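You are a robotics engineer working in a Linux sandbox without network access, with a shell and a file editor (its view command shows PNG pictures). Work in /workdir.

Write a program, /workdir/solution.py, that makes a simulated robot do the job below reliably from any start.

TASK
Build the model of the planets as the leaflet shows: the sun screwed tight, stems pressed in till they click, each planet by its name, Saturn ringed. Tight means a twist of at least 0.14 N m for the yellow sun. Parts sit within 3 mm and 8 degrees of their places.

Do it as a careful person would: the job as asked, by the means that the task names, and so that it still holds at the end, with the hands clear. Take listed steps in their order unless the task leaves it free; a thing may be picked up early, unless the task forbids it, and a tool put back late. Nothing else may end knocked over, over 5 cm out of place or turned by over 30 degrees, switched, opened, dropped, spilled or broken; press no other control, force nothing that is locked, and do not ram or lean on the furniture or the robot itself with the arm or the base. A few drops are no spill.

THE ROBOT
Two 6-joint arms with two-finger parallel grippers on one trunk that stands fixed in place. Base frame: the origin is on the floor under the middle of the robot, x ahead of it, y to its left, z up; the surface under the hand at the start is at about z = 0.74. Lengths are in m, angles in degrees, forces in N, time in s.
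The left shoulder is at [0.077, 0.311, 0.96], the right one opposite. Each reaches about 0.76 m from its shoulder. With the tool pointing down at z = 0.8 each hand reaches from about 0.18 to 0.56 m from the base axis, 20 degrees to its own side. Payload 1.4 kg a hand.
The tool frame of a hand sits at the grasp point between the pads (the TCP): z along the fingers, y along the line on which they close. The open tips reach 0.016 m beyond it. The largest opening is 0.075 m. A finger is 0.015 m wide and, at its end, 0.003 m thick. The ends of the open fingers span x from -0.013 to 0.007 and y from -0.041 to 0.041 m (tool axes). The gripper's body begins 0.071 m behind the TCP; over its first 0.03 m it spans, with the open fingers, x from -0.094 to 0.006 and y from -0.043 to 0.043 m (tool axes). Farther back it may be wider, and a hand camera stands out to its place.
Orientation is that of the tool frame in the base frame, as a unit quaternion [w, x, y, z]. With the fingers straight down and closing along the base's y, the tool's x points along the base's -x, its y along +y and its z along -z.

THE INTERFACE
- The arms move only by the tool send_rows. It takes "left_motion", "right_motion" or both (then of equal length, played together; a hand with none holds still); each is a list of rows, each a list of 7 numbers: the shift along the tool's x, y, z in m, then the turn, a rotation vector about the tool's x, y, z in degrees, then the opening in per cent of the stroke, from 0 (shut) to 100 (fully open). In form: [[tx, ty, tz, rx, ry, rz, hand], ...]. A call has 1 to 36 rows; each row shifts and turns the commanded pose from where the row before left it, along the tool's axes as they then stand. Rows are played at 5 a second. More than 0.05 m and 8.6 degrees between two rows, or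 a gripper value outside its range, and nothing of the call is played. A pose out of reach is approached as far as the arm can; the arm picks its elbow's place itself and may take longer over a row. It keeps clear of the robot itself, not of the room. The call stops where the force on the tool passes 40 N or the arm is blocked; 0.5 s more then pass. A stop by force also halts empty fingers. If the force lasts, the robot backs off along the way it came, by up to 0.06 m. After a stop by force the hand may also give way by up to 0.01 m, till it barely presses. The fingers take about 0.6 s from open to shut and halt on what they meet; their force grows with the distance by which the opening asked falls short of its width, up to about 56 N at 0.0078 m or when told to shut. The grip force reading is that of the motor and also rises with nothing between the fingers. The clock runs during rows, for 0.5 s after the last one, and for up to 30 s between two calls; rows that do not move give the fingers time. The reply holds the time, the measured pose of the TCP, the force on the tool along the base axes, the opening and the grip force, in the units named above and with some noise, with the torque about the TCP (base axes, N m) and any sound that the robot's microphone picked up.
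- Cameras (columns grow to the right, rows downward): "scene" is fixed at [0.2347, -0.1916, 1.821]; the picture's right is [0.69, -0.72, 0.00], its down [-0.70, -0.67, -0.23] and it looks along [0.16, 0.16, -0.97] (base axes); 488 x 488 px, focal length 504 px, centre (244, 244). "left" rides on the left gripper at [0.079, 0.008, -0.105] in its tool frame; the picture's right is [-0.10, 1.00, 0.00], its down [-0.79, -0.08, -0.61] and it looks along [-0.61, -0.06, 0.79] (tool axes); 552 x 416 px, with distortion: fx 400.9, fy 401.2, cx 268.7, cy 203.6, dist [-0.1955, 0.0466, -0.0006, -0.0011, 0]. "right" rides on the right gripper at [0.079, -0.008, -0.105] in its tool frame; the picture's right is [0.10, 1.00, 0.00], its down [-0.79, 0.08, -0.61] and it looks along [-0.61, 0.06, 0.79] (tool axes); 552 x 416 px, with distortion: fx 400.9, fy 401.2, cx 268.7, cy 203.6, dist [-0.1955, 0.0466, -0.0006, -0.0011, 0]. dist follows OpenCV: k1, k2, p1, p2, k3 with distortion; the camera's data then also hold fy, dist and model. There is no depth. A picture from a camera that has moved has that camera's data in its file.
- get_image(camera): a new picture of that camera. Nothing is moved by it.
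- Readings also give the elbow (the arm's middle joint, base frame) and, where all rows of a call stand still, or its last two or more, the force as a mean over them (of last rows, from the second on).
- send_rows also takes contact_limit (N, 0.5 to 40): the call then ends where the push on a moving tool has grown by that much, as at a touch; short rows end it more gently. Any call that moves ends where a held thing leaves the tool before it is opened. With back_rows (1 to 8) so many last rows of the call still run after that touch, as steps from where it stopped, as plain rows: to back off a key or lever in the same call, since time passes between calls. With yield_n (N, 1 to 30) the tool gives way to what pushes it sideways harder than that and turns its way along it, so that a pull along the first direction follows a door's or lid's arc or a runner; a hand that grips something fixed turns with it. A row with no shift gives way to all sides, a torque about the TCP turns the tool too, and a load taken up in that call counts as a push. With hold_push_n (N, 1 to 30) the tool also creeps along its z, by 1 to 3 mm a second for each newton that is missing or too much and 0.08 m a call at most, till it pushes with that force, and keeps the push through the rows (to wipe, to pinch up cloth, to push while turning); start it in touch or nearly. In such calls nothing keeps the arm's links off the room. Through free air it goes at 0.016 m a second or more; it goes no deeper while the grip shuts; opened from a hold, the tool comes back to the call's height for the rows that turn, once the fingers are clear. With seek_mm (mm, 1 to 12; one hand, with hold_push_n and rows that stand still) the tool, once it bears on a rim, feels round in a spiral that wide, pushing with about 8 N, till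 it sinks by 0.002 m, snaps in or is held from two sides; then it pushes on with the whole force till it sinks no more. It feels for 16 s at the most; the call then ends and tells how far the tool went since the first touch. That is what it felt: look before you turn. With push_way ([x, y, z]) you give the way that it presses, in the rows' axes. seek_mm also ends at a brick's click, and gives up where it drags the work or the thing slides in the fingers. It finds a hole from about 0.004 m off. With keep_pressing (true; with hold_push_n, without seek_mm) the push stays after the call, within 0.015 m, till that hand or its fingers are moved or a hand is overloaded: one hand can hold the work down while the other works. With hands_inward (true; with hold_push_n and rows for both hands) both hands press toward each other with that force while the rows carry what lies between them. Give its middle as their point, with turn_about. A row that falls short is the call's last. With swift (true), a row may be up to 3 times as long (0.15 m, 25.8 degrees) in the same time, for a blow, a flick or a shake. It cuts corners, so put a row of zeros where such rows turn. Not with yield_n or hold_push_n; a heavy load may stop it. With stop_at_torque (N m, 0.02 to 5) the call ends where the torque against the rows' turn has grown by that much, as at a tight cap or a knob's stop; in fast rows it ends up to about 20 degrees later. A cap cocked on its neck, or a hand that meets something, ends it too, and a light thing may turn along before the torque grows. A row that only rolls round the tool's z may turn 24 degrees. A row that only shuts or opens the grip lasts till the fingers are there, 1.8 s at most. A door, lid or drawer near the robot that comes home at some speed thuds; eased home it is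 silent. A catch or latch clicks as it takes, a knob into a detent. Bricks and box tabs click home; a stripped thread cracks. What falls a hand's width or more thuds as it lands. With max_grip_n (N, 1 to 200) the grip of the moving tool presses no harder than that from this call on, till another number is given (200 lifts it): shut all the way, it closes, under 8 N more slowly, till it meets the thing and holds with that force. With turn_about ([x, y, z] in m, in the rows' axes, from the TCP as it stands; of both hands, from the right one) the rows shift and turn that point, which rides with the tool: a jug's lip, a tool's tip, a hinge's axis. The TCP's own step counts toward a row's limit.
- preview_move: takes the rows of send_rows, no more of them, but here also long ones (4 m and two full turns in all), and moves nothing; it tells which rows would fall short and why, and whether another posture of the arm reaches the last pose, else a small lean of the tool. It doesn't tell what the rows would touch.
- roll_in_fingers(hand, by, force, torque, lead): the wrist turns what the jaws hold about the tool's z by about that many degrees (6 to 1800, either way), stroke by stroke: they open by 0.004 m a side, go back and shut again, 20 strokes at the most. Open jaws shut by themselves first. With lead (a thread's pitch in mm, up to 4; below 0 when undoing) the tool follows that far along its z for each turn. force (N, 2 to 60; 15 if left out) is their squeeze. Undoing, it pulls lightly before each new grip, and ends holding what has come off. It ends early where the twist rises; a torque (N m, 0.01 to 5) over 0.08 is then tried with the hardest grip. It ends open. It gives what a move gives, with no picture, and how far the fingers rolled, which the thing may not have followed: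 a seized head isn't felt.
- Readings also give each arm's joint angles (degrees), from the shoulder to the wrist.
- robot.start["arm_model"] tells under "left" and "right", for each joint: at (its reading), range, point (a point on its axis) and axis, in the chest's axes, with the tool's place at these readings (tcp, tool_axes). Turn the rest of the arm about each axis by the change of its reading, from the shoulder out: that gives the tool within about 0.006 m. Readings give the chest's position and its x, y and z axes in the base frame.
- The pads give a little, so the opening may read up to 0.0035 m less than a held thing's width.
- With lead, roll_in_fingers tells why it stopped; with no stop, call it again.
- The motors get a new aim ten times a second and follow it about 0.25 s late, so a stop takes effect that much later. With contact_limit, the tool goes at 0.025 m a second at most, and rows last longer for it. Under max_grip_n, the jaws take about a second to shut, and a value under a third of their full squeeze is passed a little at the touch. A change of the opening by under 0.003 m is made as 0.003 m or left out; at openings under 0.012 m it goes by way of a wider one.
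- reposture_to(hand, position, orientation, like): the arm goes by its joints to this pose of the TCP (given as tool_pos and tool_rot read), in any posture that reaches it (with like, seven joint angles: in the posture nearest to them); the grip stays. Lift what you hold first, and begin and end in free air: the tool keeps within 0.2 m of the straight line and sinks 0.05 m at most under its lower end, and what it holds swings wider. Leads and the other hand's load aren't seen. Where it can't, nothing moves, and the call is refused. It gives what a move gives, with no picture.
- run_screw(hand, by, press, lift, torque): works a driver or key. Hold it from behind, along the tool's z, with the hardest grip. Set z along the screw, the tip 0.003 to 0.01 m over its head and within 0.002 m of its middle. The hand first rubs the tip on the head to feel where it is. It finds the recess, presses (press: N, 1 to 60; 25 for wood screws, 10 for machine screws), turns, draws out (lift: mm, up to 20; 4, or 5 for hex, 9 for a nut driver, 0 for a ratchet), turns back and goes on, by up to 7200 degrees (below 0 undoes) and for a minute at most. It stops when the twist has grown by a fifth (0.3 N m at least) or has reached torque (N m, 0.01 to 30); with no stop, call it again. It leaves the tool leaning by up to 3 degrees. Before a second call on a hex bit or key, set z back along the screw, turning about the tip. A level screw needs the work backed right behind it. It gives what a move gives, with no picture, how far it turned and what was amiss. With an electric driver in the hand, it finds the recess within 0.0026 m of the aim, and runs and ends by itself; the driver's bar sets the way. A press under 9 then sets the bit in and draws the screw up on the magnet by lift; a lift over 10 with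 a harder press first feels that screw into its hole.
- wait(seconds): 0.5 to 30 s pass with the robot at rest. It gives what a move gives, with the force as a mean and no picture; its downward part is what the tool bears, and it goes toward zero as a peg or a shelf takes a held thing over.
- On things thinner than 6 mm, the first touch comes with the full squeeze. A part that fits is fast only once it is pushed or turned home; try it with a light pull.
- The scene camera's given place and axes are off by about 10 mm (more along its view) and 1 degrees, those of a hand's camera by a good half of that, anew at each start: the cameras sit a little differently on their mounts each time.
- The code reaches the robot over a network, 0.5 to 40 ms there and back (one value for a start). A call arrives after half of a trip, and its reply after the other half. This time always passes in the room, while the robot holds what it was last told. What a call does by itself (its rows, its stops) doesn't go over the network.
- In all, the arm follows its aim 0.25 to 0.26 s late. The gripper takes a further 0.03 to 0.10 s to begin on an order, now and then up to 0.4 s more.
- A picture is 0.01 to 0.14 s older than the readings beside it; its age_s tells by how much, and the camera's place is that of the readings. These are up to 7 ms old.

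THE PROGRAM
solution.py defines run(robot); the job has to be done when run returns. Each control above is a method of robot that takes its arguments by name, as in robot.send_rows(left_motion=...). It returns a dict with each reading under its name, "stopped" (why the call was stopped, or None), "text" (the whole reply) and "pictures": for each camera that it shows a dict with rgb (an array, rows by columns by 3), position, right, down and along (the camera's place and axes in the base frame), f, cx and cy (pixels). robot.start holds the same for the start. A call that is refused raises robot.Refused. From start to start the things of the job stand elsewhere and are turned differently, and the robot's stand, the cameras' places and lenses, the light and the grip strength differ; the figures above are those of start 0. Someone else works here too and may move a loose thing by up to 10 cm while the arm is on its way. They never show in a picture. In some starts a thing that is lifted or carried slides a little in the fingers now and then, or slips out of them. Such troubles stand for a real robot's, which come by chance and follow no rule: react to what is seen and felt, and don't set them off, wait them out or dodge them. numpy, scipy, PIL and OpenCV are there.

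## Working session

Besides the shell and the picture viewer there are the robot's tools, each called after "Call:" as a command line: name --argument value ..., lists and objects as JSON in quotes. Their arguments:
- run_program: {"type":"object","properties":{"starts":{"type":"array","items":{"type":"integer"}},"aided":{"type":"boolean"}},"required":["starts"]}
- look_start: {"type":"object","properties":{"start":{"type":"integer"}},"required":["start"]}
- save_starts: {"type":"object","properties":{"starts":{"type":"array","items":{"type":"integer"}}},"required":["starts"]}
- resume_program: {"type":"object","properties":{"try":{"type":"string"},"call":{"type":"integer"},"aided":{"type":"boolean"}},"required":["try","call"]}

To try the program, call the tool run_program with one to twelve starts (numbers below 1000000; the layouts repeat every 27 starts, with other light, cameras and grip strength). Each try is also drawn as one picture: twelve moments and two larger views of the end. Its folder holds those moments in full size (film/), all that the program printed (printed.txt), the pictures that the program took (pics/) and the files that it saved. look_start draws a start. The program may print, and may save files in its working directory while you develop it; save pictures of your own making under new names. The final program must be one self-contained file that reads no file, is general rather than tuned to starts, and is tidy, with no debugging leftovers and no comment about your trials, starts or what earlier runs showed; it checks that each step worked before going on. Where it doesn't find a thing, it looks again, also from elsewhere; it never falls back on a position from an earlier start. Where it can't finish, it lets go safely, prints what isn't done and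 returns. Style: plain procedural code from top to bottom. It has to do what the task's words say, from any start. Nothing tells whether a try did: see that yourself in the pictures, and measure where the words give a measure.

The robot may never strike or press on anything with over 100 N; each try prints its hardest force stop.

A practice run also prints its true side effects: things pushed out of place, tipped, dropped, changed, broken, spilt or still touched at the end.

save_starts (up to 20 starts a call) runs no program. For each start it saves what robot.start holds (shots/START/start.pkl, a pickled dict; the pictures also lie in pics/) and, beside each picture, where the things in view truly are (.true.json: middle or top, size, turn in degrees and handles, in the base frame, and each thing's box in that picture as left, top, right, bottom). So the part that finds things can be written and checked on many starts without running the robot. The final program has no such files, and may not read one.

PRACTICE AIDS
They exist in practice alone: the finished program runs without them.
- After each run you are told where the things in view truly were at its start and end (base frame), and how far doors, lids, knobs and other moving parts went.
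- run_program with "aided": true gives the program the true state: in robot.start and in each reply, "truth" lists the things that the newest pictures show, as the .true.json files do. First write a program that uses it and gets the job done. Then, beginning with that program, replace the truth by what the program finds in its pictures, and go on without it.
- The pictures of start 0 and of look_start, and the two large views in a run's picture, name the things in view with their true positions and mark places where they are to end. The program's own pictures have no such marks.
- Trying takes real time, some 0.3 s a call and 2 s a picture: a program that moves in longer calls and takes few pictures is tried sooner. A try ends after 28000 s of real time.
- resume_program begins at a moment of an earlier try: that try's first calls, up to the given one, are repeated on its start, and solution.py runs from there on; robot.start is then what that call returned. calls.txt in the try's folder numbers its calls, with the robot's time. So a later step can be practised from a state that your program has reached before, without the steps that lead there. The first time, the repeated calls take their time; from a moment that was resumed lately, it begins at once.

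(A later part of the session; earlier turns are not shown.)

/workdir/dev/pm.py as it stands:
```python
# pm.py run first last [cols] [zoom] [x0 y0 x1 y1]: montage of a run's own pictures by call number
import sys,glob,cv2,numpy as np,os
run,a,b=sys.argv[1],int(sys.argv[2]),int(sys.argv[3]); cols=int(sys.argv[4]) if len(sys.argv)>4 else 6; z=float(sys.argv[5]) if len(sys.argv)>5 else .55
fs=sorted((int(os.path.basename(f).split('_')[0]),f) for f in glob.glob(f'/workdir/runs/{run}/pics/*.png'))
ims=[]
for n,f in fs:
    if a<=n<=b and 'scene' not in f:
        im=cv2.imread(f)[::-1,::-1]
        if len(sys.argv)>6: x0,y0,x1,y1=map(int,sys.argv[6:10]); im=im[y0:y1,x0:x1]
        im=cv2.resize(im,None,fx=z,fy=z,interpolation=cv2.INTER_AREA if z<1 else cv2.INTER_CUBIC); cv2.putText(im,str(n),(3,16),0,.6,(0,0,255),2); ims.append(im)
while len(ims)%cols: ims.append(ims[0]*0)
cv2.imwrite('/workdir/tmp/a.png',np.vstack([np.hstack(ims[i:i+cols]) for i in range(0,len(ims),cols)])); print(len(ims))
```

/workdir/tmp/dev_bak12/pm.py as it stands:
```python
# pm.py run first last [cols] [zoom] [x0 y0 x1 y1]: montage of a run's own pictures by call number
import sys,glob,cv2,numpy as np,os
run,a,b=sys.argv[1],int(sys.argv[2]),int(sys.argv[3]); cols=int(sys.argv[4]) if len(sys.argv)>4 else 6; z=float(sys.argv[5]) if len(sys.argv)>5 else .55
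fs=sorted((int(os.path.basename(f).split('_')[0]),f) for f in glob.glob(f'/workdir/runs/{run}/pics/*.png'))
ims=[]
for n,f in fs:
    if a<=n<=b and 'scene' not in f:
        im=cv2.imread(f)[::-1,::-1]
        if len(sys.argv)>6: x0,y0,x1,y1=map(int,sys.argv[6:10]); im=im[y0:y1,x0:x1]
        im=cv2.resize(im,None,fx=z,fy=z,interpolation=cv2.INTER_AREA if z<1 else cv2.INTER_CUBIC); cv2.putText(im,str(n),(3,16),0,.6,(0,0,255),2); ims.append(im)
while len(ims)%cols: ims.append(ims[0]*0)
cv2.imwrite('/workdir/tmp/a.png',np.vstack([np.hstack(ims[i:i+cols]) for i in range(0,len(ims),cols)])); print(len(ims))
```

View /workdir/tmp/a.png

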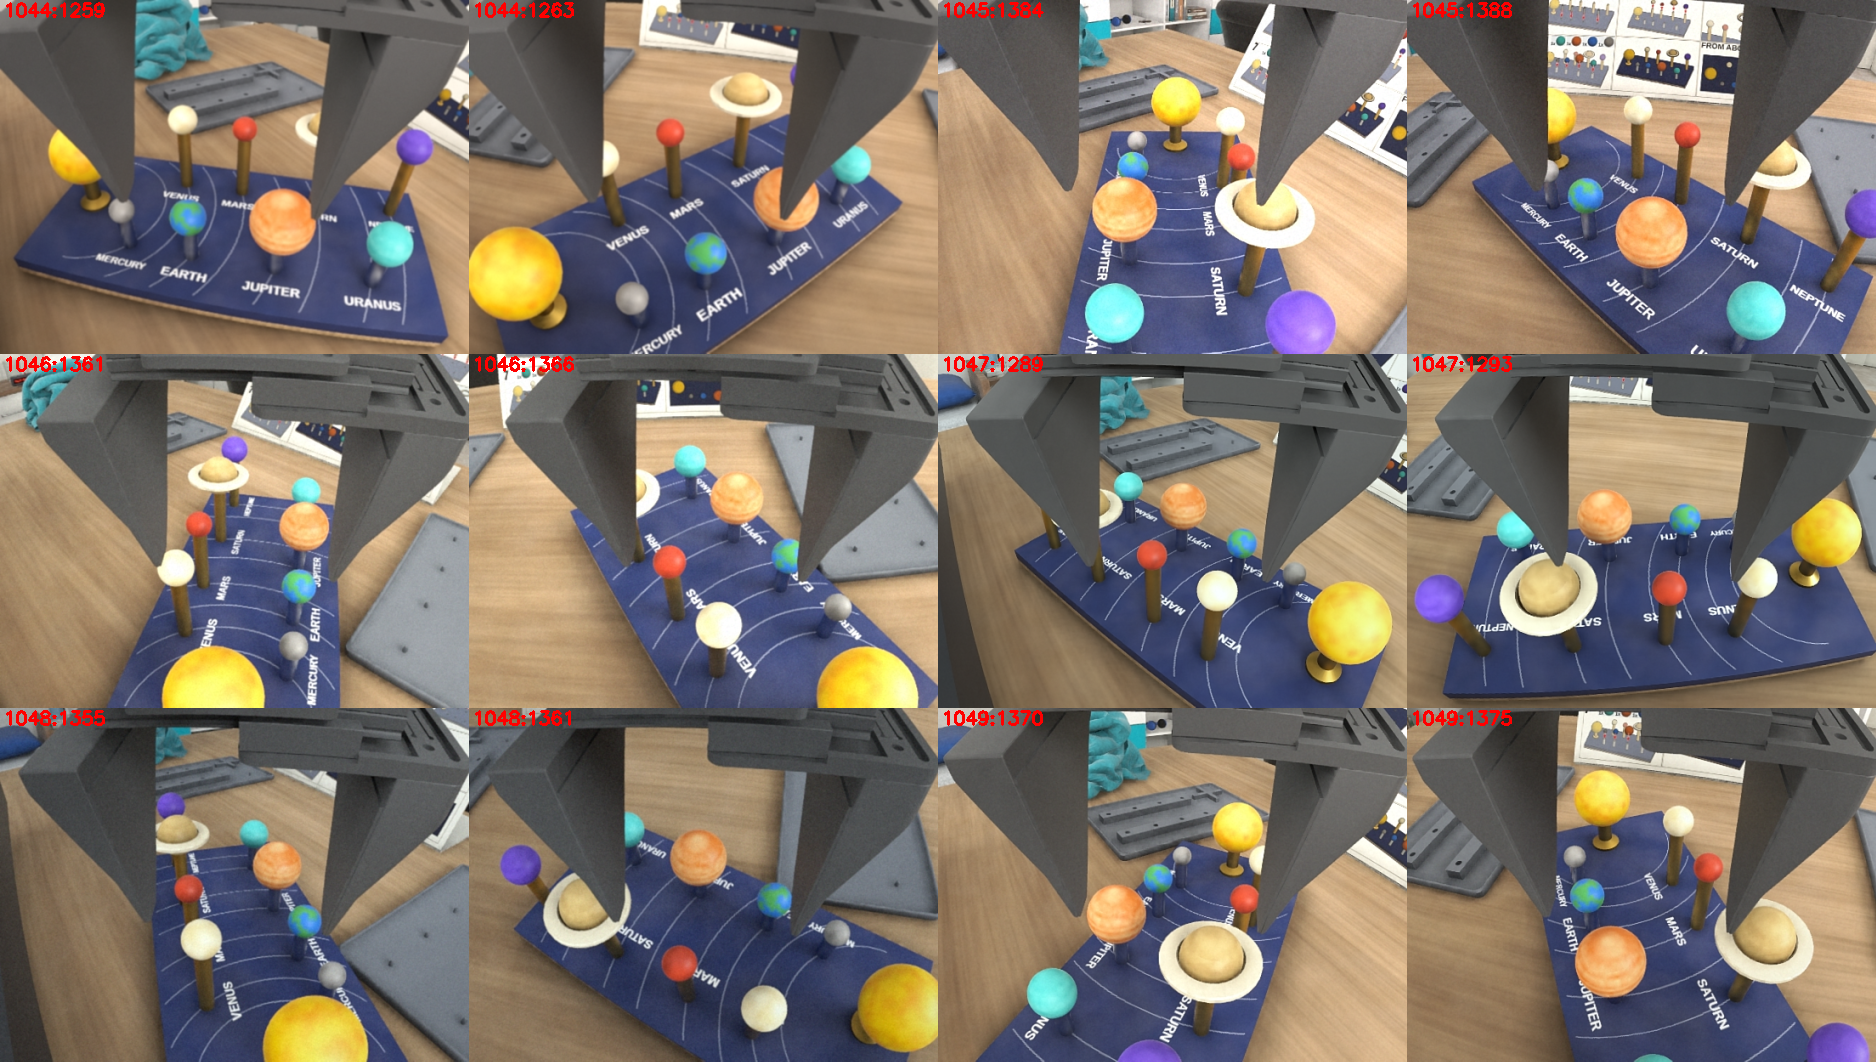

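```bash
cd /workdir; ls runs/066_start1049/pics/*.png | xargs -n1 basename | sort -n | head -90 | tr '\n' ' '; python3 dev/pm.py 066_start1049 80 150 7 0.48
```

```text
000_left.png 000_right.png 000_scene.png 004_right.png 006_right.png 009_right.png 011_right.png 014_right.png 016_right.png 019_right.png 021_right.png 024_right.png 026_right.png 029_right.png 031_right.png 033_right.png 036_right.png 038_right.png 042_right.png 044_right.png 049_left.png 051_left.png 054_left.png 056_left.png 059_left.png 061_left.png 064_left.png 066_left.png 069_left.png 071_left.png 074_left.png 076_left.png 078_left.png 081_left.png 083_left.png 085_left.png 088_left.png 090_left.png 093_left.png 095_left.png 099_right.png 102_right.png 112_right.png 121_right.png 123_right.png 125_right.png 128_right.png 130_right.png 132_right.png 134_right.png 136_right.png 139_right.png 141_right.png 144_left.png 147_left.png 149_left.png 151_left.png 153_left.png 155_left.png 158_left.png 160_left.png 162_left.png 164_left.png 166_left.png 169_left.png 171_left.png 176_right.png 181_left.png 184_left.png 201_left.png 205_left.png 209_left.png 222_left.png 225_left.png 228_left.png 242_left.png 246_left.png 248_left.png 254_left.png 257_left.png 260_left.png 262_left.png 264_left.png 269_left.png 273_left.png 277_left.png 280_left.png 282_left.png 284_left.png 286_left.png 28
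```

View /workdir/tmp/a.png

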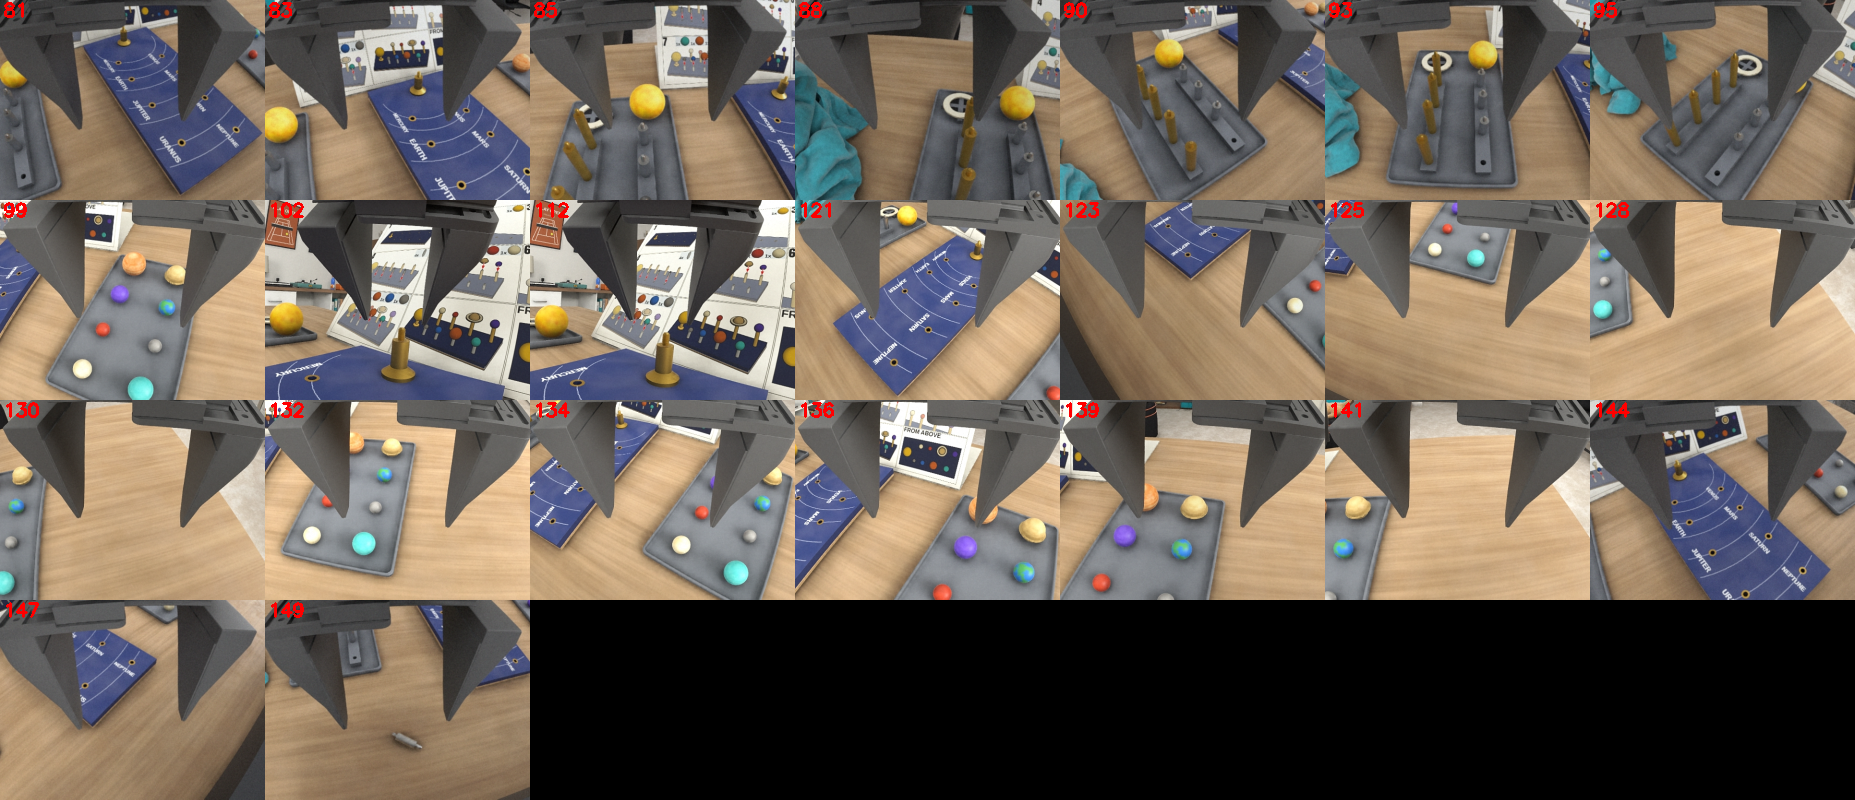

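Call:
run_program --starts '[1050,1051,1052,1053,1054]'

```text
start 1050: the program ran to its end; ended at 1575 s after 1257 calls; force stops 0; side effects: none; picture: runs/067_start1050/film.png
truly, at the start (base frame, m): planet board middle [0.501, 0.068, 0.77], turned -94.0 degrees; grey planet middle [0.502, -0.256, 0.754], turned -88.0 degrees; cream planet middle [0.435, -0.178, 0.757], turned -88.0 degrees; blue planet middle [0.57, -0.254, 0.757], turned -88.0 degrees; red planet middle [0.499, -0.176, 0.755], turned -88.0 degrees; orange planet middle [0.639, -0.172, 0.766], turned -88.0 degrees; planet ring middle [0.633, 0.426, 0.755], turned -88.0 degrees; beige planet middle [0.642, -0.252, 0.762], turned -88.0 degrees; teal planet middle [0.437, -0.258, 0.76], turned -88.0 degrees; purple planet middle [0.567, -0.174, 0.759], turned -88.0 degrees; short silver stem middle [0.32, 0.294, 0.746], turned 93.0 degrees; long gold stem middle [0.437, 0.41, 0.786], turned -88.0 degrees; short silver stem middle [0.484, 0.341, 0.771], turned -88.0 degrees; long gold stem middle [0.481, 0.411, 0.786], turned -88.0 degrees; short silver stem middle [0.529, 0.343, 0.771], turned -88.0 degrees; long gold stem middle [0.526, 0.413, 0.786], turned -88.0 degrees
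truly, at the end (base frame, m): planet board middle [0.363, 0.081, 0.77], turned -57.0 degrees; grey planet middle [0.287, 0.125, 0.8], turned -22.0 degrees; cream planet middle [0.371, 0.152, 0.833], turned -51.0 degrees; blue planet middle [0.315, 0.081, 0.803], turned -42.0 degrees; red planet middle [0.401, 0.106, 0.831], turned -51.0 degrees; orange planet middle [0.351, 0.026, 0.812], turned -53.0 degrees; planet ring middle [0.44, 0.046, 0.838], turned -154.0 degrees; beige planet middle [0.439, 0.047, 0.838], turned -91.0 degrees; teal planet middle [0.392, -0.037, 0.806], turned -57.0 degrees; purple planet middle [0.478, -0.014, 0.835], turned -98.0 degrees; short silver stem middle [0.392, -0.037, 0.775], turned 40.0 degrees; long gold stem middle [0.371, 0.152, 0.79], turned -119.0 degrees; long gold stem middle [0.401, 0.106, 0.79], turned -131.0 degrees; long gold stem middle [0.439, 0.047, 0.79], turned -134.0 degrees; long gold stem middle [0.478, -0.014, 0.79], turned -136.0 degrees; yellow sun middle [0.291, 0.192, 0.817], turned -117.0 degrees
The model is built.

start 1051: the program ran to its end; ended at 1544 s after 1194 calls; force stops 0; side effects: none; picture: runs/067_start1051/film.png
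truly, at the start (base frame, m): planet board middle [0.49, 0.123, 0.77], turned -176.0 degrees; grey planet middle [0.501, -0.252, 0.754], turned -89.0 degrees; cream planet middle [0.436, -0.173, 0.757], turned -89.0 degrees; blue planet middle [0.569, -0.251, 0.757], turned -89.0 degrees; red planet middle [0.501, -0.172, 0.755], turned -89.0 degrees; orange planet middle [0.641, -0.17, 0.766], turned -89.0 degrees; planet ring middle [0.632, 0.41, 0.755], turned -90.0 degrees; beige planet middle [0.641, -0.25, 0.762], turned -89.0 degrees; teal planet middle [0.436, -0.253, 0.76], turned -89.0 degrees; purple planet middle [0.569, -0.171, 0.759], turned -89.0 degrees; short silver stem middle [0.316, 0.293, 0.746], turned 170.0 degrees; long gold stem middle [0.435, 0.4, 0.786], turned -90.0 degrees; short silver stem middle [0.48, 0.33, 0.771], turned -90.0 degrees; long gold stem middle [0.48, 0.4, 0.786], turned -90.0 degrees; short silver stem middle [0.525, 0.33, 0.771], turned -90.0 degrees; long gold stem middle [0.525, 0.4, 0.786], turned -90.0 degrees
truly, at the end (base frame, m): planet board middle [0.379, 0.123, 0.77], turned -160.0 degrees; grey planet middle [0.439, 0.187, 0.8], turned -83.0 degrees; cream planet middle [0.446, 0.099, 0.833], turned -61.0 degrees; blue planet middle [0.39, 0.17, 0.803], turned -70.0 degrees; red planet middle [0.394, 0.081, 0.831], turned -87.0 degrees; orange planet middle [0.329, 0.148, 0.812], turned -42.0 degrees; planet ring middle [0.328, 0.058, 0.838], turned -165.0 degrees; beige planet middle [0.329, 0.058, 0.838], turned -41.0 degrees; teal planet middle [0.257, 0.122, 0.806], turned -31.0 degrees; purple planet middle [0.261, 0.033, 0.835], turned -105.0 degrees; long gold stem middle [0.446, 0.099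, 0.79], turned -132.0 degrees; long gold stem middle [0.395, 0.081, 0.79], turned -136.0 degrees; short silver stem middle [0.391, 0.17, 0.775], turned -116.0 degrees; long gold stem middle [0.329, 0.058, 0.79], turned -145.0 degrees; long gold stem middle [0.261, 0.033, 0.79], turned -154.0 degrees; yellow sun middle [0.504, 0.168, 0.817], turned -109.0 degrees
The model is built.

start 1052: the program ran to its end; ended at 4033 s after 3764 calls; force stops 0; side effects: none; picture: runs/067_start1052/film.png
truly, at the start (base frame, m): planet board middle [0.446, 0.192, 0.77], turned 151.0 degrees; grey planet middle [0.497, -0.165, 0.754], turned -92.0 degrees; cream planet middle [0.435, -0.083, 0.757], turned -92.0 degrees; blue planet middle [0.565, -0.168, 0.757], turned -92.0 degrees; red planet middle [0.5, -0.085, 0.755], turned -92.0 degrees; orange planet middle [0.64, -0.091, 0.766], turned -92.0 degrees; planet ring middle [0.632, 0.51, 0.755], turned -90.0 degrees; beige planet middle [0.637, -0.171, 0.762], turned -92.0 degrees; teal planet middle [0.432, -0.163, 0.76], turned -92.0 degrees; purple planet middle [0.568, -0.088, 0.759], turned -92.0 degrees; short silver stem middle [0.403, 0.375, 0.746], turned 124.0 degrees; long gold stem middle [0.435, 0.5, 0.786], turned -90.0 degrees; short silver stem middle [0.48, 0.43, 0.771], turned -90.0 degrees; long gold stem middle [0.48, 0.5, 0.786], turned -90.0 degrees; short silver stem middle [0.525, 0.43, 0.771], turned -90.0 degrees; long gold stem middle [0.525, 0.5, 0.786], turned -90.0 degrees
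truly, at the end (base frame, m): planet board middle [0.342, 0.118, 0.77], turned 114.0 degrees; grey planet middle [0.498, -0.169, 0.754], turned -91.0 degrees; cream planet middle [0.435, -0.088, 0.757], turned -91.0 degrees; blue planet middle [0.566, -0.17, 0.757], turned -91.0 degrees; red planet middle [0.5, -0.089, 0.755], turned -91.0 degrees; orange planet middle [0.64, -0.092, 0.766], turned -91.0 degrees; planet ring middle [0.632, 0.51, 0.755], turned -90.0 degrees; beige planet middle [0.638, -0.172, 0.762], turned -91.0 degrees; teal planet middle [0.433, -0.168, 0.76], turned -91.0 degrees; purple planet middle [0.568, -0.09, 0.759], turned -91.0 degrees; short silver stem middle [0.403, 0.375, 0.746], turned 124.0 degrees; long gold stem middle [0.323, 0.05, 0.79], turned -167.0 degrees; short silver stem middle [0.48, 0.43, 0.771], turned -90.0 degrees; long gold stem middle [0.301, 0.1, 0.79], turned -157.0 degrees; short silver stem middle [0.525, 0.43, 0.771], turned -90.0 degrees; long gold stem middle [0.273, 0.164, 0.79], turned 147.0 degrees
 get through: out of reach
Setback: the left arm did not get through: out of reach
Setback: the left arm did not get through: out of reach
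Setback: the left arm did not get through: out of reach
Setback: the left arm did not get through: out of reach
Setback: the left arm did not get through: out of reach
Setback: the left arm did not get through: out of reach
Setback: the left arm did not get through: out of reach
Setback: the left arm did not get through: out of reach
Setback: the left arm did not get through: out of reach
Setback: the left arm did not get through: out of reach
Setback: the left arm did not get through: out of reach
Setback: the left arm did not get through: out of reach
Setback: the left arm did not get through: out of reach
Setback: the left arm did not get through: out of reach
Setback: the left arm did not get through: out of reach
Setback: the left arm did not get through: out of reach
Setback: the left arm did not get through: out of reach
Setback: the left arm did not get through: out of reach
Setback: the left arm did not get through: out of reach
Setback: the left arm did not get through: out of reach
Setback: the left arm did not get through: out of reach
Setback: the left arm did not get through: out of reach
Setback: the left arm did not get through: out of reach
Setback: the left arm did not get through: out of reach
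Setback: the left arm did not get through: out of reach
Setback: the left arm did not get through: out of reach
Setback: the left arm did not get through: out of reach
Setback: the left arm did not get through: out of reach
Setback: the left arm did not get through: out of reach
Setback: the left arm did not get through: out of reach
Setback: the left arm did not get through: out of reach
Setback: the left arm did not get through: out of reach
Setback: the left arm did not get through: out of reach
Setback: the left arm did not get through: out of reach
Setback: the left arm did not get through: out of reach
Setback: the left arm did not get through: out of reach
Setback: the left arm did not get through: out of reach
Setback: the left arm did not get through: out of reach
Setback: the left arm did not get through: out of reach
Setback: the left arm did not get through: out of reach
Setback: the left arm did not get through: out of reach
The hands could not be cleared.
Not done: Neptune stem, Mercury stem, Earth stem, Jupiter stem, Uranus stem, Venus, Mars, Saturn, Neptune, ring, Mercury, Earth, Jupiter, Uranus

start 1053: the program ran to its end; ended at 1586 s after 1210 calls; force stops 0; side effects: none; picture: runs/067_start1053/film.png
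truly, at the start (base frame, m): planet board middle [0.437, 0.004, 0.77], turned -168.0 degrees; grey planet middle [0.516, -0.325, 0.754], turned -90.0 degrees; cream planet middle [0.451, -0.245, 0.757], turned -90.0 degrees; blue planet middle [0.584, -0.326, 0.757], turned -90.0 degrees; red planet middle [0.516, -0.245, 0.755], turned -90.0 degrees; orange planet middle [0.656, -0.246, 0.766], turned -90.0 degrees; planet ring middle [0.635, 0.358, 0.755], turned -92.0 degrees; beige planet middle [0.656, -0.326, 0.762], turned -90.0 degrees; teal planet middle [0.451, -0.325, 0.76], turned -90.0 degrees; purple planet middle [0.584, -0.246, 0.759], turned -90.0 degrees; short silver stem middle [0.358, 0.221, 0.746], turned 57.0 degrees; long gold stem middle [0.437, 0.354, 0.786], turned -92.0 degrees; short silver stem middle [0.48, 0.283, 0.771], turned -92.0 degrees; long gold stem middle [0.482, 0.353, 0.786], turned -92.0 degrees; short silver stem middle [0.525, 0.282, 0.771], turned -92.0 degrees; long gold stem middle [0.527, 0.352, 0.786], turned -92.0 degrees
truly, at the end (base frame, m): planet board middle [0.394, 0.022, 0.77], turned -127.0 degrees; grey planet middle [0.409, 0.109, 0.8], turned -47.0 degrees; cream planet middle [0.463, 0.039, 0.833], turned -58.0 degrees; blue planet middle [0.378, 0.067, 0.803], turned -34.0 degrees; red planet middle [0.43, -0.005, 0.831], turned -118.0 degrees; orange planet middle [0.338, 0.014, 0.812], turned -47.0 degrees; planet ring middle [0.388, -0.06, 0.838], turned -177.0 degrees; beige planet middle [0.388, -0.06, 0.838], turned -22.0 degrees; teal planet middle [0.293, -0.045, 0.806], turned -38.0 degrees; purple planet middle [0.344, -0.118, 0.835], turned -113.0 degrees; long gold stem middle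 [0.463, 0.039, 0.79], turned -134.0 degrees; short silver stem middle [0.409, 0.109, 0.775], turned -154.0 degrees; long gold stem middle [0.43, -0.005, 0.79], turned -140.0 degrees; short silver stem middle [0.378, 0.067, 0.775], turned -126.0 degrees; long gold stem middle [0.388, -0.061, 0.79], turned -150.0 degrees; short silver stem middle [0.338, 0.015, 0.775], turned -136.0 degrees
The model is built.

start 1054: the program ran to its end; ended at 1679 s after 1290 calls; force stops 0; side effects: none; picture: runs/067_start1054/film.png
truly, at the start (base frame, m): planet board middle [0.465, -0.035, 0.77], turned 137.0 degrees; grey planet middle [0.505, -0.35, 0.754], turned -90.0 degrees; cream planet middle [0.44, -0.27, 0.757], turned -90.0 degrees; blue planet middle [0.573, -0.35, 0.757], turned -90.0 degrees; red planet middle [0.505, -0.27, 0.755], turned -90.0 degrees; orange planet middle [0.645, -0.27, 0.766], turned -90.0 degrees; planet ring middle [0.634, 0.289, 0.755], turned -89.0 degrees; beige planet middle [0.645, -0.35, 0.762], turned -90.0 degrees; teal planet middle [0.44, -0.35, 0.76], turned -90.0 degrees; purple planet middle [0.573, -0.27, 0.759], turned -90.0 degrees; short silver stem middle [0.347, 0.221, 0.746], turned -128.0 degrees; long gold stem middle [0.437, 0.275, 0.786], turned -89.0 degrees; short silver stem middle [0.484, 0.206, 0.771], turned -89.0 degrees; long gold stem middle [0.482, 0.276, 0.786], turned -89.0 degrees; short silver stem middle [0.529, 0.207, 0.771], turned -89.0 degrees; long gold stem middle [0.527, 0.277, 0.786], turned -89.0 degrees
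truly, at the end (base frame, m): planet board middle [0.341, -0.006, 0.77], turned 100.0 degrees; cream planet middle [0.306, -0.068, 0.833], turned -49.0 degrees; blue planet middle [0.384, -0.025, 0.803], turned -43.0 degrees; red planet middle [0.296, -0.014, 0.831], turned -92.0 degrees; orange planet middle [0.373, 0.04, 0.812], turned -54.0 degrees; planet ring middle [0.283, 0.056, 0.838], turned -107.0 degrees; beige planet middle [0.284, 0.055, 0.838], turned -28.0 degrees; teal planet middle [0.36, 0.114, 0.806], turned -26.0 degrees; purple planet middle [0.272, 0.126, 0.835], turned 21.0 degrees; short silver stem middle [0.36, 0.114, 0.775], turned 22.0 degrees; long gold stem middle [0.306, -0.068, 0.79], turned -141.0 degrees; short silver stem middle [0.394, -0.076, 0.775], turned -105.0 degrees; long gold stem middle [0.296, -0.014, 0.79], turned -135.0 degrees; short silver stem middle [0.385, -0.025, 0.775], turned -123.0 degrees; long gold stem middle [0.284, 0.055, 0.79], turned -133.0 degrees; short silver stem middle [0.373, 0.04, 0.775], turned -119.0 degrees
The model is built.
```

```bash
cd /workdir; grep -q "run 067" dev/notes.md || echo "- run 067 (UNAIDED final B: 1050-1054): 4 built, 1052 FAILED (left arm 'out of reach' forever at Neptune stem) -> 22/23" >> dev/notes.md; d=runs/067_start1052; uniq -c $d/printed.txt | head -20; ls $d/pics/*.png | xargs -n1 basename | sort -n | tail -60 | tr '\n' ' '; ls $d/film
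```

```text
      1 Setback: the long part did not go into its place
      1 Setback: the place for the long part is not in sight
    134 Setback: the left arm did not get through: out of reach
      1 Setback: the long part was not found
    143 Setback: the left arm did not get through: out of reach
      1 The hands could not be cleared.
      1 Not done: Neptune stem, Mercury stem, Earth stem, Jupiter stem, Uranus stem, Venus, Mars, Saturn, Neptune, ring, Mercury, Earth, Jupiter, Uranus
1208_left.png 1212_left.png 1216_left.png 1220_left.png 1225_left.png 1227_left.png 1229_left.png 1231_left.png 1235_left.png 1239_left.png 1243_left.png 1247_left.png 1251_left.png 1255_left.png 1259_left.png 1264_left.png 1272_left.png 1274_left.png 1276_left.png 1280_left.png 1285_left.png 1287_left.png 1296_left.png 1298_left.png 1308_left.png 1310_left.png 1312_left.png 1314_left.png 1316_left.png 1318_left.png 1320_left.png 1324_left.png 1328_left.png 1332_left.png 1337_left.png 1341_left.png 1345_left.png 1349_left.png 1354_left.png 1356_left.png 1358_left.png 1362_left.png 1366_left.png 1370_left.png 1374_left.png 1378_left.png 1382_left.png 1386_left.png 1391_left.png 1393_left.png 1395_left.png 1399_left.png 1403_left.png 1407_left.png 1412_left.png 1416_left.png 1420_left.png 1424_left.png 1429_left.png 1431_left.png 00_0s.png
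01_91s.png
02_185s.png
03_366s.png
04_691s.png
05_1059s.png
06_1301s.png
07_1785s.png
08_2435s.png
09_3149s.png
10_3490s.png
11_4033s.png
```

View /workdir/runs/067_start1052/film.png

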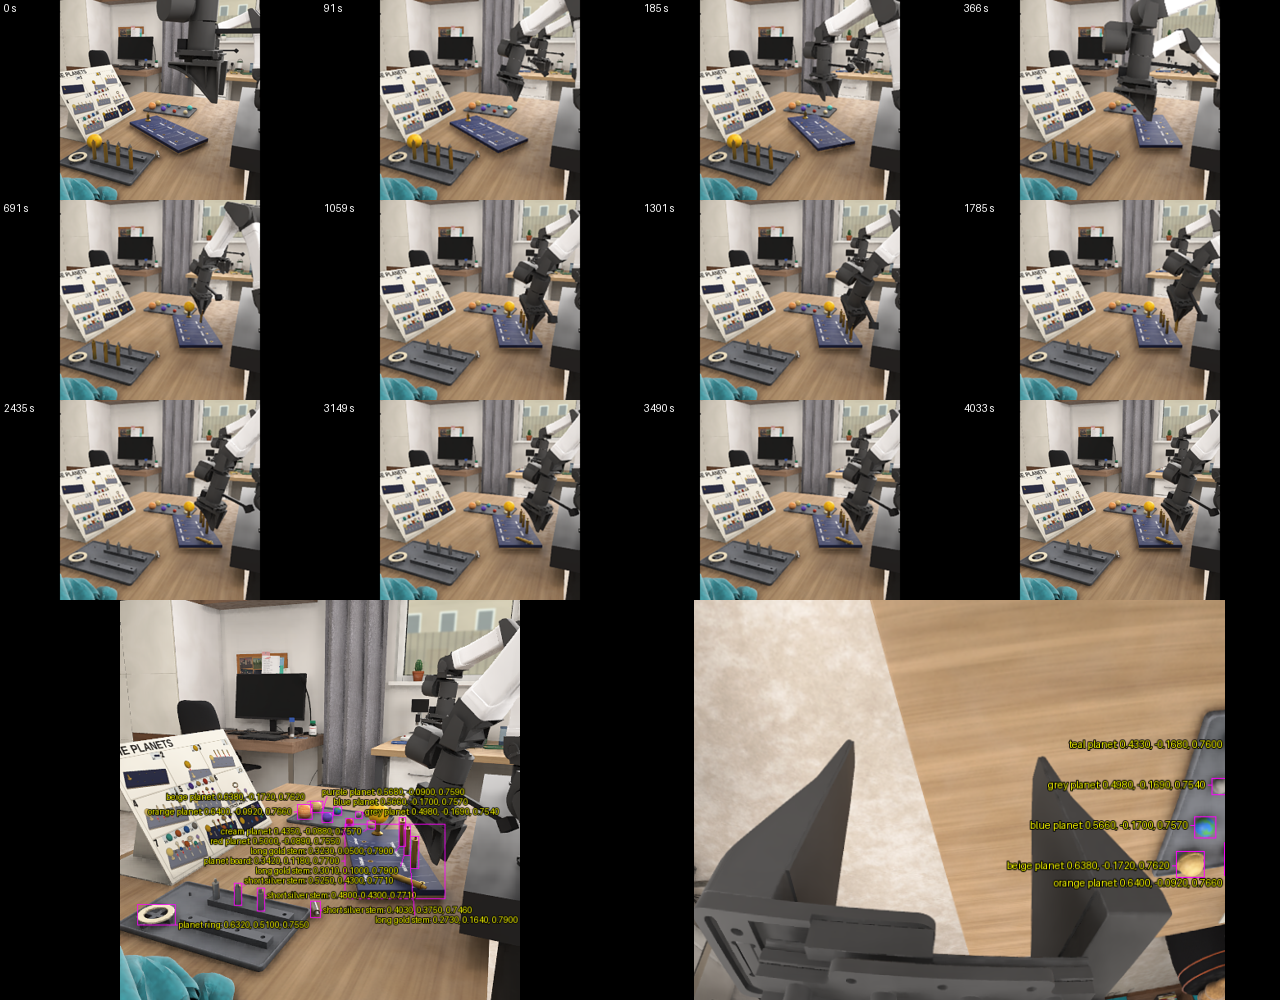

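```bash
cd /workdir; cat dev/m1_base.py
```

```text
"""Build the model of the planets as its leaflet shows.

The hands first calibrate themselves on the printed board, and draw the board into
reach by its post. Then follow the leaflet's steps: the sun, the long stems, the short
stems, the planets of the long stems, Saturn's ring, the planets of the short stems.
Every part is measured in the hand cameras before it is taken, in the fingers, and in
its place. Lengths are in metres, poses are 4 x 4 matrices in the base frame.
"""
from contextlib import suppress
from itertools import chain, product
from types import SimpleNamespace

import cv2
import numpy as np
from scipy import ndimage

# ------------------------------------------------------------------ the robot

HANDS = ('left', 'right')
SIDE = {'left': 1, 'right': -1}
STROKE = 0.075
UPPER_ARM, FOREARM, WRIST, ELBOW_BEND = 0.264, 0.2522, 0.0738, 13.76
WRIST_IN_TOOL, LENS = np.array([-0.044, 0.0, -0.166]), np.array([0.079, 0.0, -0.105])
JOINT_LOW = np.array([-148.0, -88, 18, -88, 2, -118])
JOINT_HIGH = np.array([173.0, 118, 175, 88, 178, 118])
STRETCHED_ELBOW = 52
STIFFNESS = np.array([80.0, 80, 80, 10, 10, 10])
UP = np.array([0.0, 0.0, 1.0])
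TABLE = 0.740
TRAVEL_HEIGHT = 0.925

# Spread of an arm's errors: joint zeros, place and lean of its base, link lengths,
# turn and shift of its camera.
ERROR_SPREAD = np.repeat([0.04, 0.008, 0.01, 0.003, 0.008, 0.006], [6, 3, 3, 3, 3, 3])

# -------------------------------------------------------------------- the kit

BOARD_TOP = 0.762
BOARD_HALF = np.array([0.17, 0.08])
POST = np.array([-0.132, 0.0, 0.0])
POST_SHOULDER = 0.030
SUN_LOOSE, SUN_TIGHT = 0.0624, 0.0556
HOLES = {
    'Mercury': (-0.078, -0.040), 'Venus': (-0.055, 0.045),
    'Earth': (-0.026, -0.040), 'Mars': (0.0, 0.045),
    'Jupiter': (0.040, -0.040), 'Saturn': (0.070, 0.045),
    'Uranus': (0.115, -0.040), 'Neptune': (0.142, 0.045),
}
HOLE_RIM = 0.00575
ROWS = {'long': ('Venus', 'Mars', 'Saturn', 'Neptune'), 'short': ('Mercury', 'Earth', 'Jupiter', 'Uranus')}
STEM_BODY = {'long': 0.060, 'short': 0.030}

# Radius, height of the middle over what it rests on, and tint of each ball. A tint is
# log(red / green) and log(blue / green), less those of the table, and their tolerances.
BALLS = {
    'sun': (0.027, 0.025, (0.0, -1.1, 0.25, 0.7)),
    'Mercury': (0.0095, 0.0075, (-0.17, 0.23, 0.11, 0.11)),
    'Venus': (0.0125, 0.0105, (-0.15, 0.05, 0.12, 0.15)),
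    'Earth': (0.013, 0.011, (-0.85, 0.62, 0.4, 0.25)),
    'Mars': (0.0105, 0.0085, (0.7, -0.02, 0.35, 0.25)),
    'Jupiter': (0.022, 0.021, (0.18, -0.25, 0.2, 0.2)),
    'Saturn': (0.018, 0.017, (-0.03, -0.17, 0.11, 0.14)),
    'Uranus': (0.0155, 0.0145, (-0.9, 0.22, 0.45, 0.15)),
    'Neptune': (0.015, 0.014, (0.13, 1.07, 0.25, 0.45)),
}
TINTS = {'wood': (0, 0, 0.08, 0.1), 'tray': (-0.2, 0.29, 0.1, 0.13), 'ring': (-0.14, 0.1, 0.12, 0.16),
         'long': (0.03, -0.43, 0.18, 0.3), 'short': (-0.16, 0.22, 0.12, 0.16)}

# The tray of the stems, in its own frame.
TRAY_FLOOR, TRAY_RIM, CROSS_TOP, RACK_TOP = 0.745, 0.751, 0.753, 0.757
TRAY_HALF = np.array([0.135, 0.085])
RACKS = {'long': 0.03, 'short': -0.04}
RACK_HOLES = (-0.105, -0.06, -0.015, 0.03)
RING_SEAT, SUN_SEAT = np.array([0.092, 0.04]), np.array([0.095, -0.047])

S = SimpleNamespace()


class Failed(Exception):
    """A step could not be done."""


# ------------------------------------------------------------------- geometry

def rot(vector):
    return cv2.Rodrigues(np.asarray(vector, float))[0]


def rotvec(matrix):
    axis = np.array([matrix[2, 1] - matrix[1, 2], matrix[0, 2] - matrix[2, 0],
                     matrix[1, 0] - matrix[0, 1]]) / 2
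    return axis / max(norm(axis), 1e-12) * np.arctan2(norm(axis), (np.trace(matrix[:3, :3]) - 1) / 2)


def norm(vector):
    return np.linalg.norm(vector, axis=-1)


def unit(vector):
    return vector / np.maximum(norm(vector), 1e-12)[..., None]


def wrap(degrees):
    return (degrees + 180) % 360 - 180


def bearing(vector):
    return np.degrees(np.arctan2(vector[1], vector[0]))


def level(degrees):
    """The horizontal direction with this bearing."""
    angle = np.radians(degrees)
    return np.stack([np.cos(angle), np.sin(angle), 0 * angle], -1)


def pose(matrix, point):
    result = np.eye(4)
    result[:3, :3], result[:3, 3] = matrix, point
    return result


def inverse(frame):
    return pose(frame[:3, :3].T, -frame[:3, :3].T @ frame[:3, 3])


def place(frame, points):
    return np.asarray(points) @ frame[:3, :3].T + frame[:3, 3]


def shifted(frame, shift):
    return pose(frame[:3, :3], frame[:3, 3] + shift)


def turned(frame, vector, pivot):
    matrix = rot(vector)
    return pose(matrix, pivot - matrix @ pivot) @ frame


def flat_pose(x, y, yaw, height=BOARD_TOP):
    """The frame of something that lies flat at this place."""
    return pose(rot(np.radians(yaw) * UP), [x, y, height])


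def axis_pose(point, axis):
    """A frame at `point` with its z along `axis`."""
    normal = np.cross(UP, axis)
    return pose(rot(unit(normal + [1e-12, 0, 0]) * np.arctan2(norm(normal), axis[2])), point)


def lean_of(frame):
    return np.degrees(np.arccos(np.clip(frame[2, 2], -1, 1)))


def tool_pose(point, heading, tilt, held=(0, 0, 0)):
    """The tool with its point `held` at `point`, its camera looking along `heading`
    and its fingers leaning that way by `tilt`."""
    matrix = rot(np.radians(heading) * UP) @ rot([0, np.pi - np.radians(tilt), 0])
    return pose(matrix, point - matrix @ np.asarray(held))


def heading_of(tool):
    return wrap(bearing(tool[:3, 1]) - 90)


def tilt_of(tool):
    return np.degrees(np.arctan2(-tool[2, 0], -tool[2, 2]))


def solve(residuals, start, spread, scale=np.inf, steps=3):
    """Robust least squares for unknowns that lie within `spread` of zero.
    Returns them, their residuals and their covariance."""
    x = np.array(start, float)
    for _ in range(steps):
        now = residuals(x)
        slope = np.array([(residuals(x + 1e-6 * e) - now) * 1e6 for e in np.eye(len(x))]).T
        weight = 1 / (1 + (now / scale) ** 2)
        normal = slope.T @ (slope * weight[:, None]) + np.diag(1 / spread ** 2)
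        x -= np.linalg.solve(normal, slope.T @ (weight * now) + x / spread ** 2)
    return x, residuals(x), np.linalg.inv(normal)


# ----------------------------------------------------------------- kinematics

def shoulder(hand):
    return np.array([0.06, 0.3 * SIDE[hand], 0.96])


def radial(hand, point):
    return bearing(point - shoulder(hand))


def posture(hand, tool):
    """Joint angles, joint axes and points on these axes; the elbow is straight
    where the pose is out of reach."""
    base, x_axis, z_axis = shoulder(hand), tool[:3, 0], tool[:3, 2]
    wrist = place(tool, WRIST_IN_TOOL)
    yaw = radial(hand, wrist)
    out, across = level(yaw), level(yaw + 90)
    pitch = np.arctan2(z_axis @ out, z_axis[2]) % (2 * np.pi)
    neck = wrist - WRIST * (np.sin(pitch) * out + np.cos(pitch) * UP)
    top = base + 0.02 * out
    span = neck - top
    cosine = (span @ span - UPPER_ARM ** 2 - FOREARM ** 2) / (2 * UPPER_ARM * FOREARM)
    bend = np.arccos(np.clip(cosine, -1, 1))
    lift = np.arctan2(span @ out, span[2]) - np.arctan2(
        FOREARM * np.sin(bend), UPPER_ARM + FOREARM * np.cos(bend))
    elbow = top + UPPER_ARM * (np.sin(lift) * out + np.cos(lift) * UP)
    pivot = np.cos(pitch) * out - np.sin(pitch) * UP
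    swing = np.arcsin(np.clip(z_axis @ across, -1, 1))
    roll = np.arctan2(-pivot @ tool[:3, 1], pivot @ x_axis)
    angles = np.degrees([0, lift, bend, pitch - lift - bend, SIDE[hand] * swing, -SIDE[hand] * roll])
    angles += [-SIDE[hand] * yaw, 0, ELBOW_BEND - 100 * max(cosine - 1, 0), -ELBOW_BEND, 90, 0]
    return angles, (UP, across, across, across, pivot, z_axis), (base, top, elbow, neck, wrist, wrist)


def true_pose(hand, read, errors=None):
    """Where the tool truly is when the motors read this pose."""
    errors = S.errors[hand] if errors is None else errors
    _, axes, points = posture(hand, read)
    links = np.array([unit(points[2] - points[1]), unit(points[3] - points[2]), axes[1]])
    tool = shifted(read, errors[12:15] @ links)
    for joint in range(5, -1, -1):
        tool = turned(tool, errors[joint] * axes[joint], points[joint])
    return shifted(turned(tool, errors[9:12], points[0]), errors[6:9])


def read_pose(hand, tool):
    """What the motors must read for the tool to be truly at this pose."""
    read = tool
    for _ in range(4):
        read = read @ inverse(true_pose(hand, read)) @ tool
    return read


def joint_room(hand, read):
    """Degrees that are left to the nearest joint limit."""
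    angles = posture(hand, read)[0]
    return min((angles - JOINT_LOW).min(), (JOINT_HIGH - angles).min())


def stretch(hand, read):
    """Degrees by which the elbow is straighter than is good: the arm's errors then grow beyond those calibrated."""
    return max(STRETCHED_ELBOW - posture(hand, read)[0][2], 0)


def reachable(hand, tool, room=2.0):
    return joint_room(hand, tool) > -25 and joint_room(hand, read_pose(hand, tool)) > room


def bent(hand, read, angles):
    """This pose after the joints have turned on by these angles."""
    _, axes, points = posture(hand, read)
    for joint in range(5, -1, -1):
        read = turned(read, angles[joint] * axes[joint], points[joint])
    return read


def pushing(hand, read, force, point):
    """The command under which the soft joints, held at this pose, exert this force at this point."""
    _, axes, points = posture(hand, read)
    return bent(hand, read, (np.cross(point - np.array(points), force) * axes).sum(1) / STIFFNESS)


def camera_mount(hand, errors):
    return S.mount[hand] @ pose(rot(errors[15:18]), errors[18:21])


# --------------------------------------------------------------------- motion

def reading(hand):
    w, *axis = S.reply[hand + '_tool_rot']
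    vector = unit(np.array(axis)) * 2 * np.arctan2(norm(np.array(axis)), w)
    return pose(rot(vector), S.reply[hand + '_tool_pos'])


def tool_now(hand):
    return true_pose(hand, reading(hand))


def gap_now(hand):
    return S.reply[hand + '_finger_gap']


def send(hand, rows, **options):
    """Play rows of shifts and turns at the present opening; True if all were played."""
    opening = 100 * S.opening[hand] / STROKE
    rows = [[float(value) for value in row] + [opening] for row in rows]
    for first in range(0, len(rows), 36):
        S.reply = S.robot.send_rows(**{hand + '_motion': rows[first:first + 36]}, **options)
        S.heard += S.reply['text'].lower()
        if S.reply['stopped']:
            S.command[hand] = reading(hand)
            return False
    return True


def follow(hand, reads, step=0.03, rest=0):
    """Lead the command through these poses of the motors, in steps of at most `step`."""
    rows, last = [], S.command[hand]
    for goal in reads:
        shift, turn = goal[:3, 3] - last[:3, 3], rotvec(last[:3, :3].T @ goal[:3, :3])
        count = 1 + int(max(norm(shift) / step, np.degrees(norm(turn)) / 7))
        for index in range(count):
            axes = last[:3, :3] @ rot(turn * index / count)
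            rows.append(np.r_[axes.T @ shift, np.degrees(turn)] / count)
        last = goal
    S.command[hand] = last
    return send(hand, rows + [np.zeros(6)] * rest)


def follow_on(hand, reads, rest=0):
    """Follow these poses from the first on, with the lead that the command has over it."""
    turn, shift = S.command[hand][:3, :3] @ reads[0][:3, :3].T, (S.command[hand] - reads[0])[:3, 3]
    return follow(hand, [pose(turn @ read[:3, :3], read[:3, 3] + shift) for read in reads[1:]], rest=rest)


def nudge(hand, shift, step=0.01):
    return follow(hand, [shifted(S.command[hand], np.asarray(shift))], step)


def move(hand, tool, step):
    """Go straight from where the tool is to this pose."""
    goal, now = read_pose(hand, tool), reading(hand)
    if norm(now[:3, 3] - S.command[hand][:3, 3]) > 0.004:
        S.command[hand] = now
    return follow(hand, [goal], step)


def settle(hand, tool, within):
    """Correct for sag and friction till the tool is at this pose, or as low as it can get.
    The longer that takes, the less exact it need be. Far out, the arm is softer."""
    goal, softness = read_pose(hand, tool), max(norm((tool[:3, 3] - shoulder(hand))[:2]) / 0.46, 1) ** 2
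    landed = False
    for slack in 1 + 0.06 * np.arange(9) ** 2:
        now, command = reading(hand), S.command[hand]
        shift, turn = (goal - now)[:3, 3] * [1, 1, not landed], rotvec(goal[:3, :3] @ now[:3, :3].T)
        if norm(shift) < slack * within and np.degrees(norm(turn)) < slack or norm((command - now)[:2, 3]) > 0.012:
            return
        shift[2], lead = max(shift[2], -0.005), (now - command)[2, 3] / softness
        if shift[2] < 0 and lead > (0.005 if shift[2] > -0.004 else 0.012):
            landed, shift[2] = True, softness * (lead - 0.003)
        if not follow(hand, [shifted(turned(command, turn, command[:3, 3]), shift)], 0.01):
            return


def swing_path(hand, start, goal):
    """Poses between two, on an arc round the shoulder, so that they stay in reach."""
    def polar(tool):
        yaw = radial(hand, tool[:3, 3])
        return np.array([yaw, norm((tool[:3, 3] - shoulder(hand))[:2]), tool[2, 3],
                         wrap(heading_of(tool) - yaw), tilt_of(tool)])
    first, last = polar(start), polar(goal)
    count = 1 + int(np.max(np.abs(last - first) / [3.2, 0.028, 0.028, 4.5, 5]))
    path = []
    for yaw, radius, height, roll, tilt in np.linspace(first, last, count + 1)[1:-1]:
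        point = shoulder(hand) + radius * level(yaw)
        path.append(tool_pose(np.r_[point[:2], height], yaw + roll, tilt))
    return path + [goal]


def raised(hand, tool, height):
    """This pose at the given height or over it, drawn in as far as the reach asks."""
    tool = shifted(tool, max(height - tool[2, 3], 0) * UP)
    inward = -level(radial(hand, tool[:3, 3]))
    for back in np.arange(0, 0.15, 0.005):
        if reachable(hand, shifted(tool, (back - 0.005) * inward), 4):
            return shifted(tool, back * inward)
    return tool


def travel(hand, tool, height=TRAVEL_HEIGHT):
    """Go up, over everything, and down to this pose."""
    for _ in range(3):
        if norm(reading(hand)[:3, 3] - S.command[hand][:3, 3]) > 0.004:
            S.command[hand] = reading(hand)
        start = raised(hand, tool_now(hand), height)
        path = [start] + [raised(hand, stop, 0) for stop in swing_path(hand, start, raised(hand, tool, height))]
        if not follow(hand, [read_pose(hand, stop) for stop in path + [tool]], 0.04, rest=1):
            break
        if norm(tool_now(hand)[:3, 3] - tool[:3, 3]) < 0.025:
            return settle(hand, tool, 0.005)
    raise Failed(f'the {hand} arm did not get through: {S.reply["stopped"] or "out of reach"}')


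def grip(hand, opening, force=200):
    S.opening[hand] = float(np.clip(opening, 0, STROKE))
    send(hand, [np.zeros(6)] * 2, max_grip_n=force)


def park(hand):
    rest = np.array([0.27, 0.46 * SIDE[hand], 0.95])
    if norm(tool_now(hand)[:3, 3] - rest) > 0.03:
        travel(hand, tool_pose(rest, 15 * SIDE[hand], 5))


def use(hand):
    """Make room for this hand."""
    park('right' if hand == 'left' else 'left')
    S.hand = hand
```

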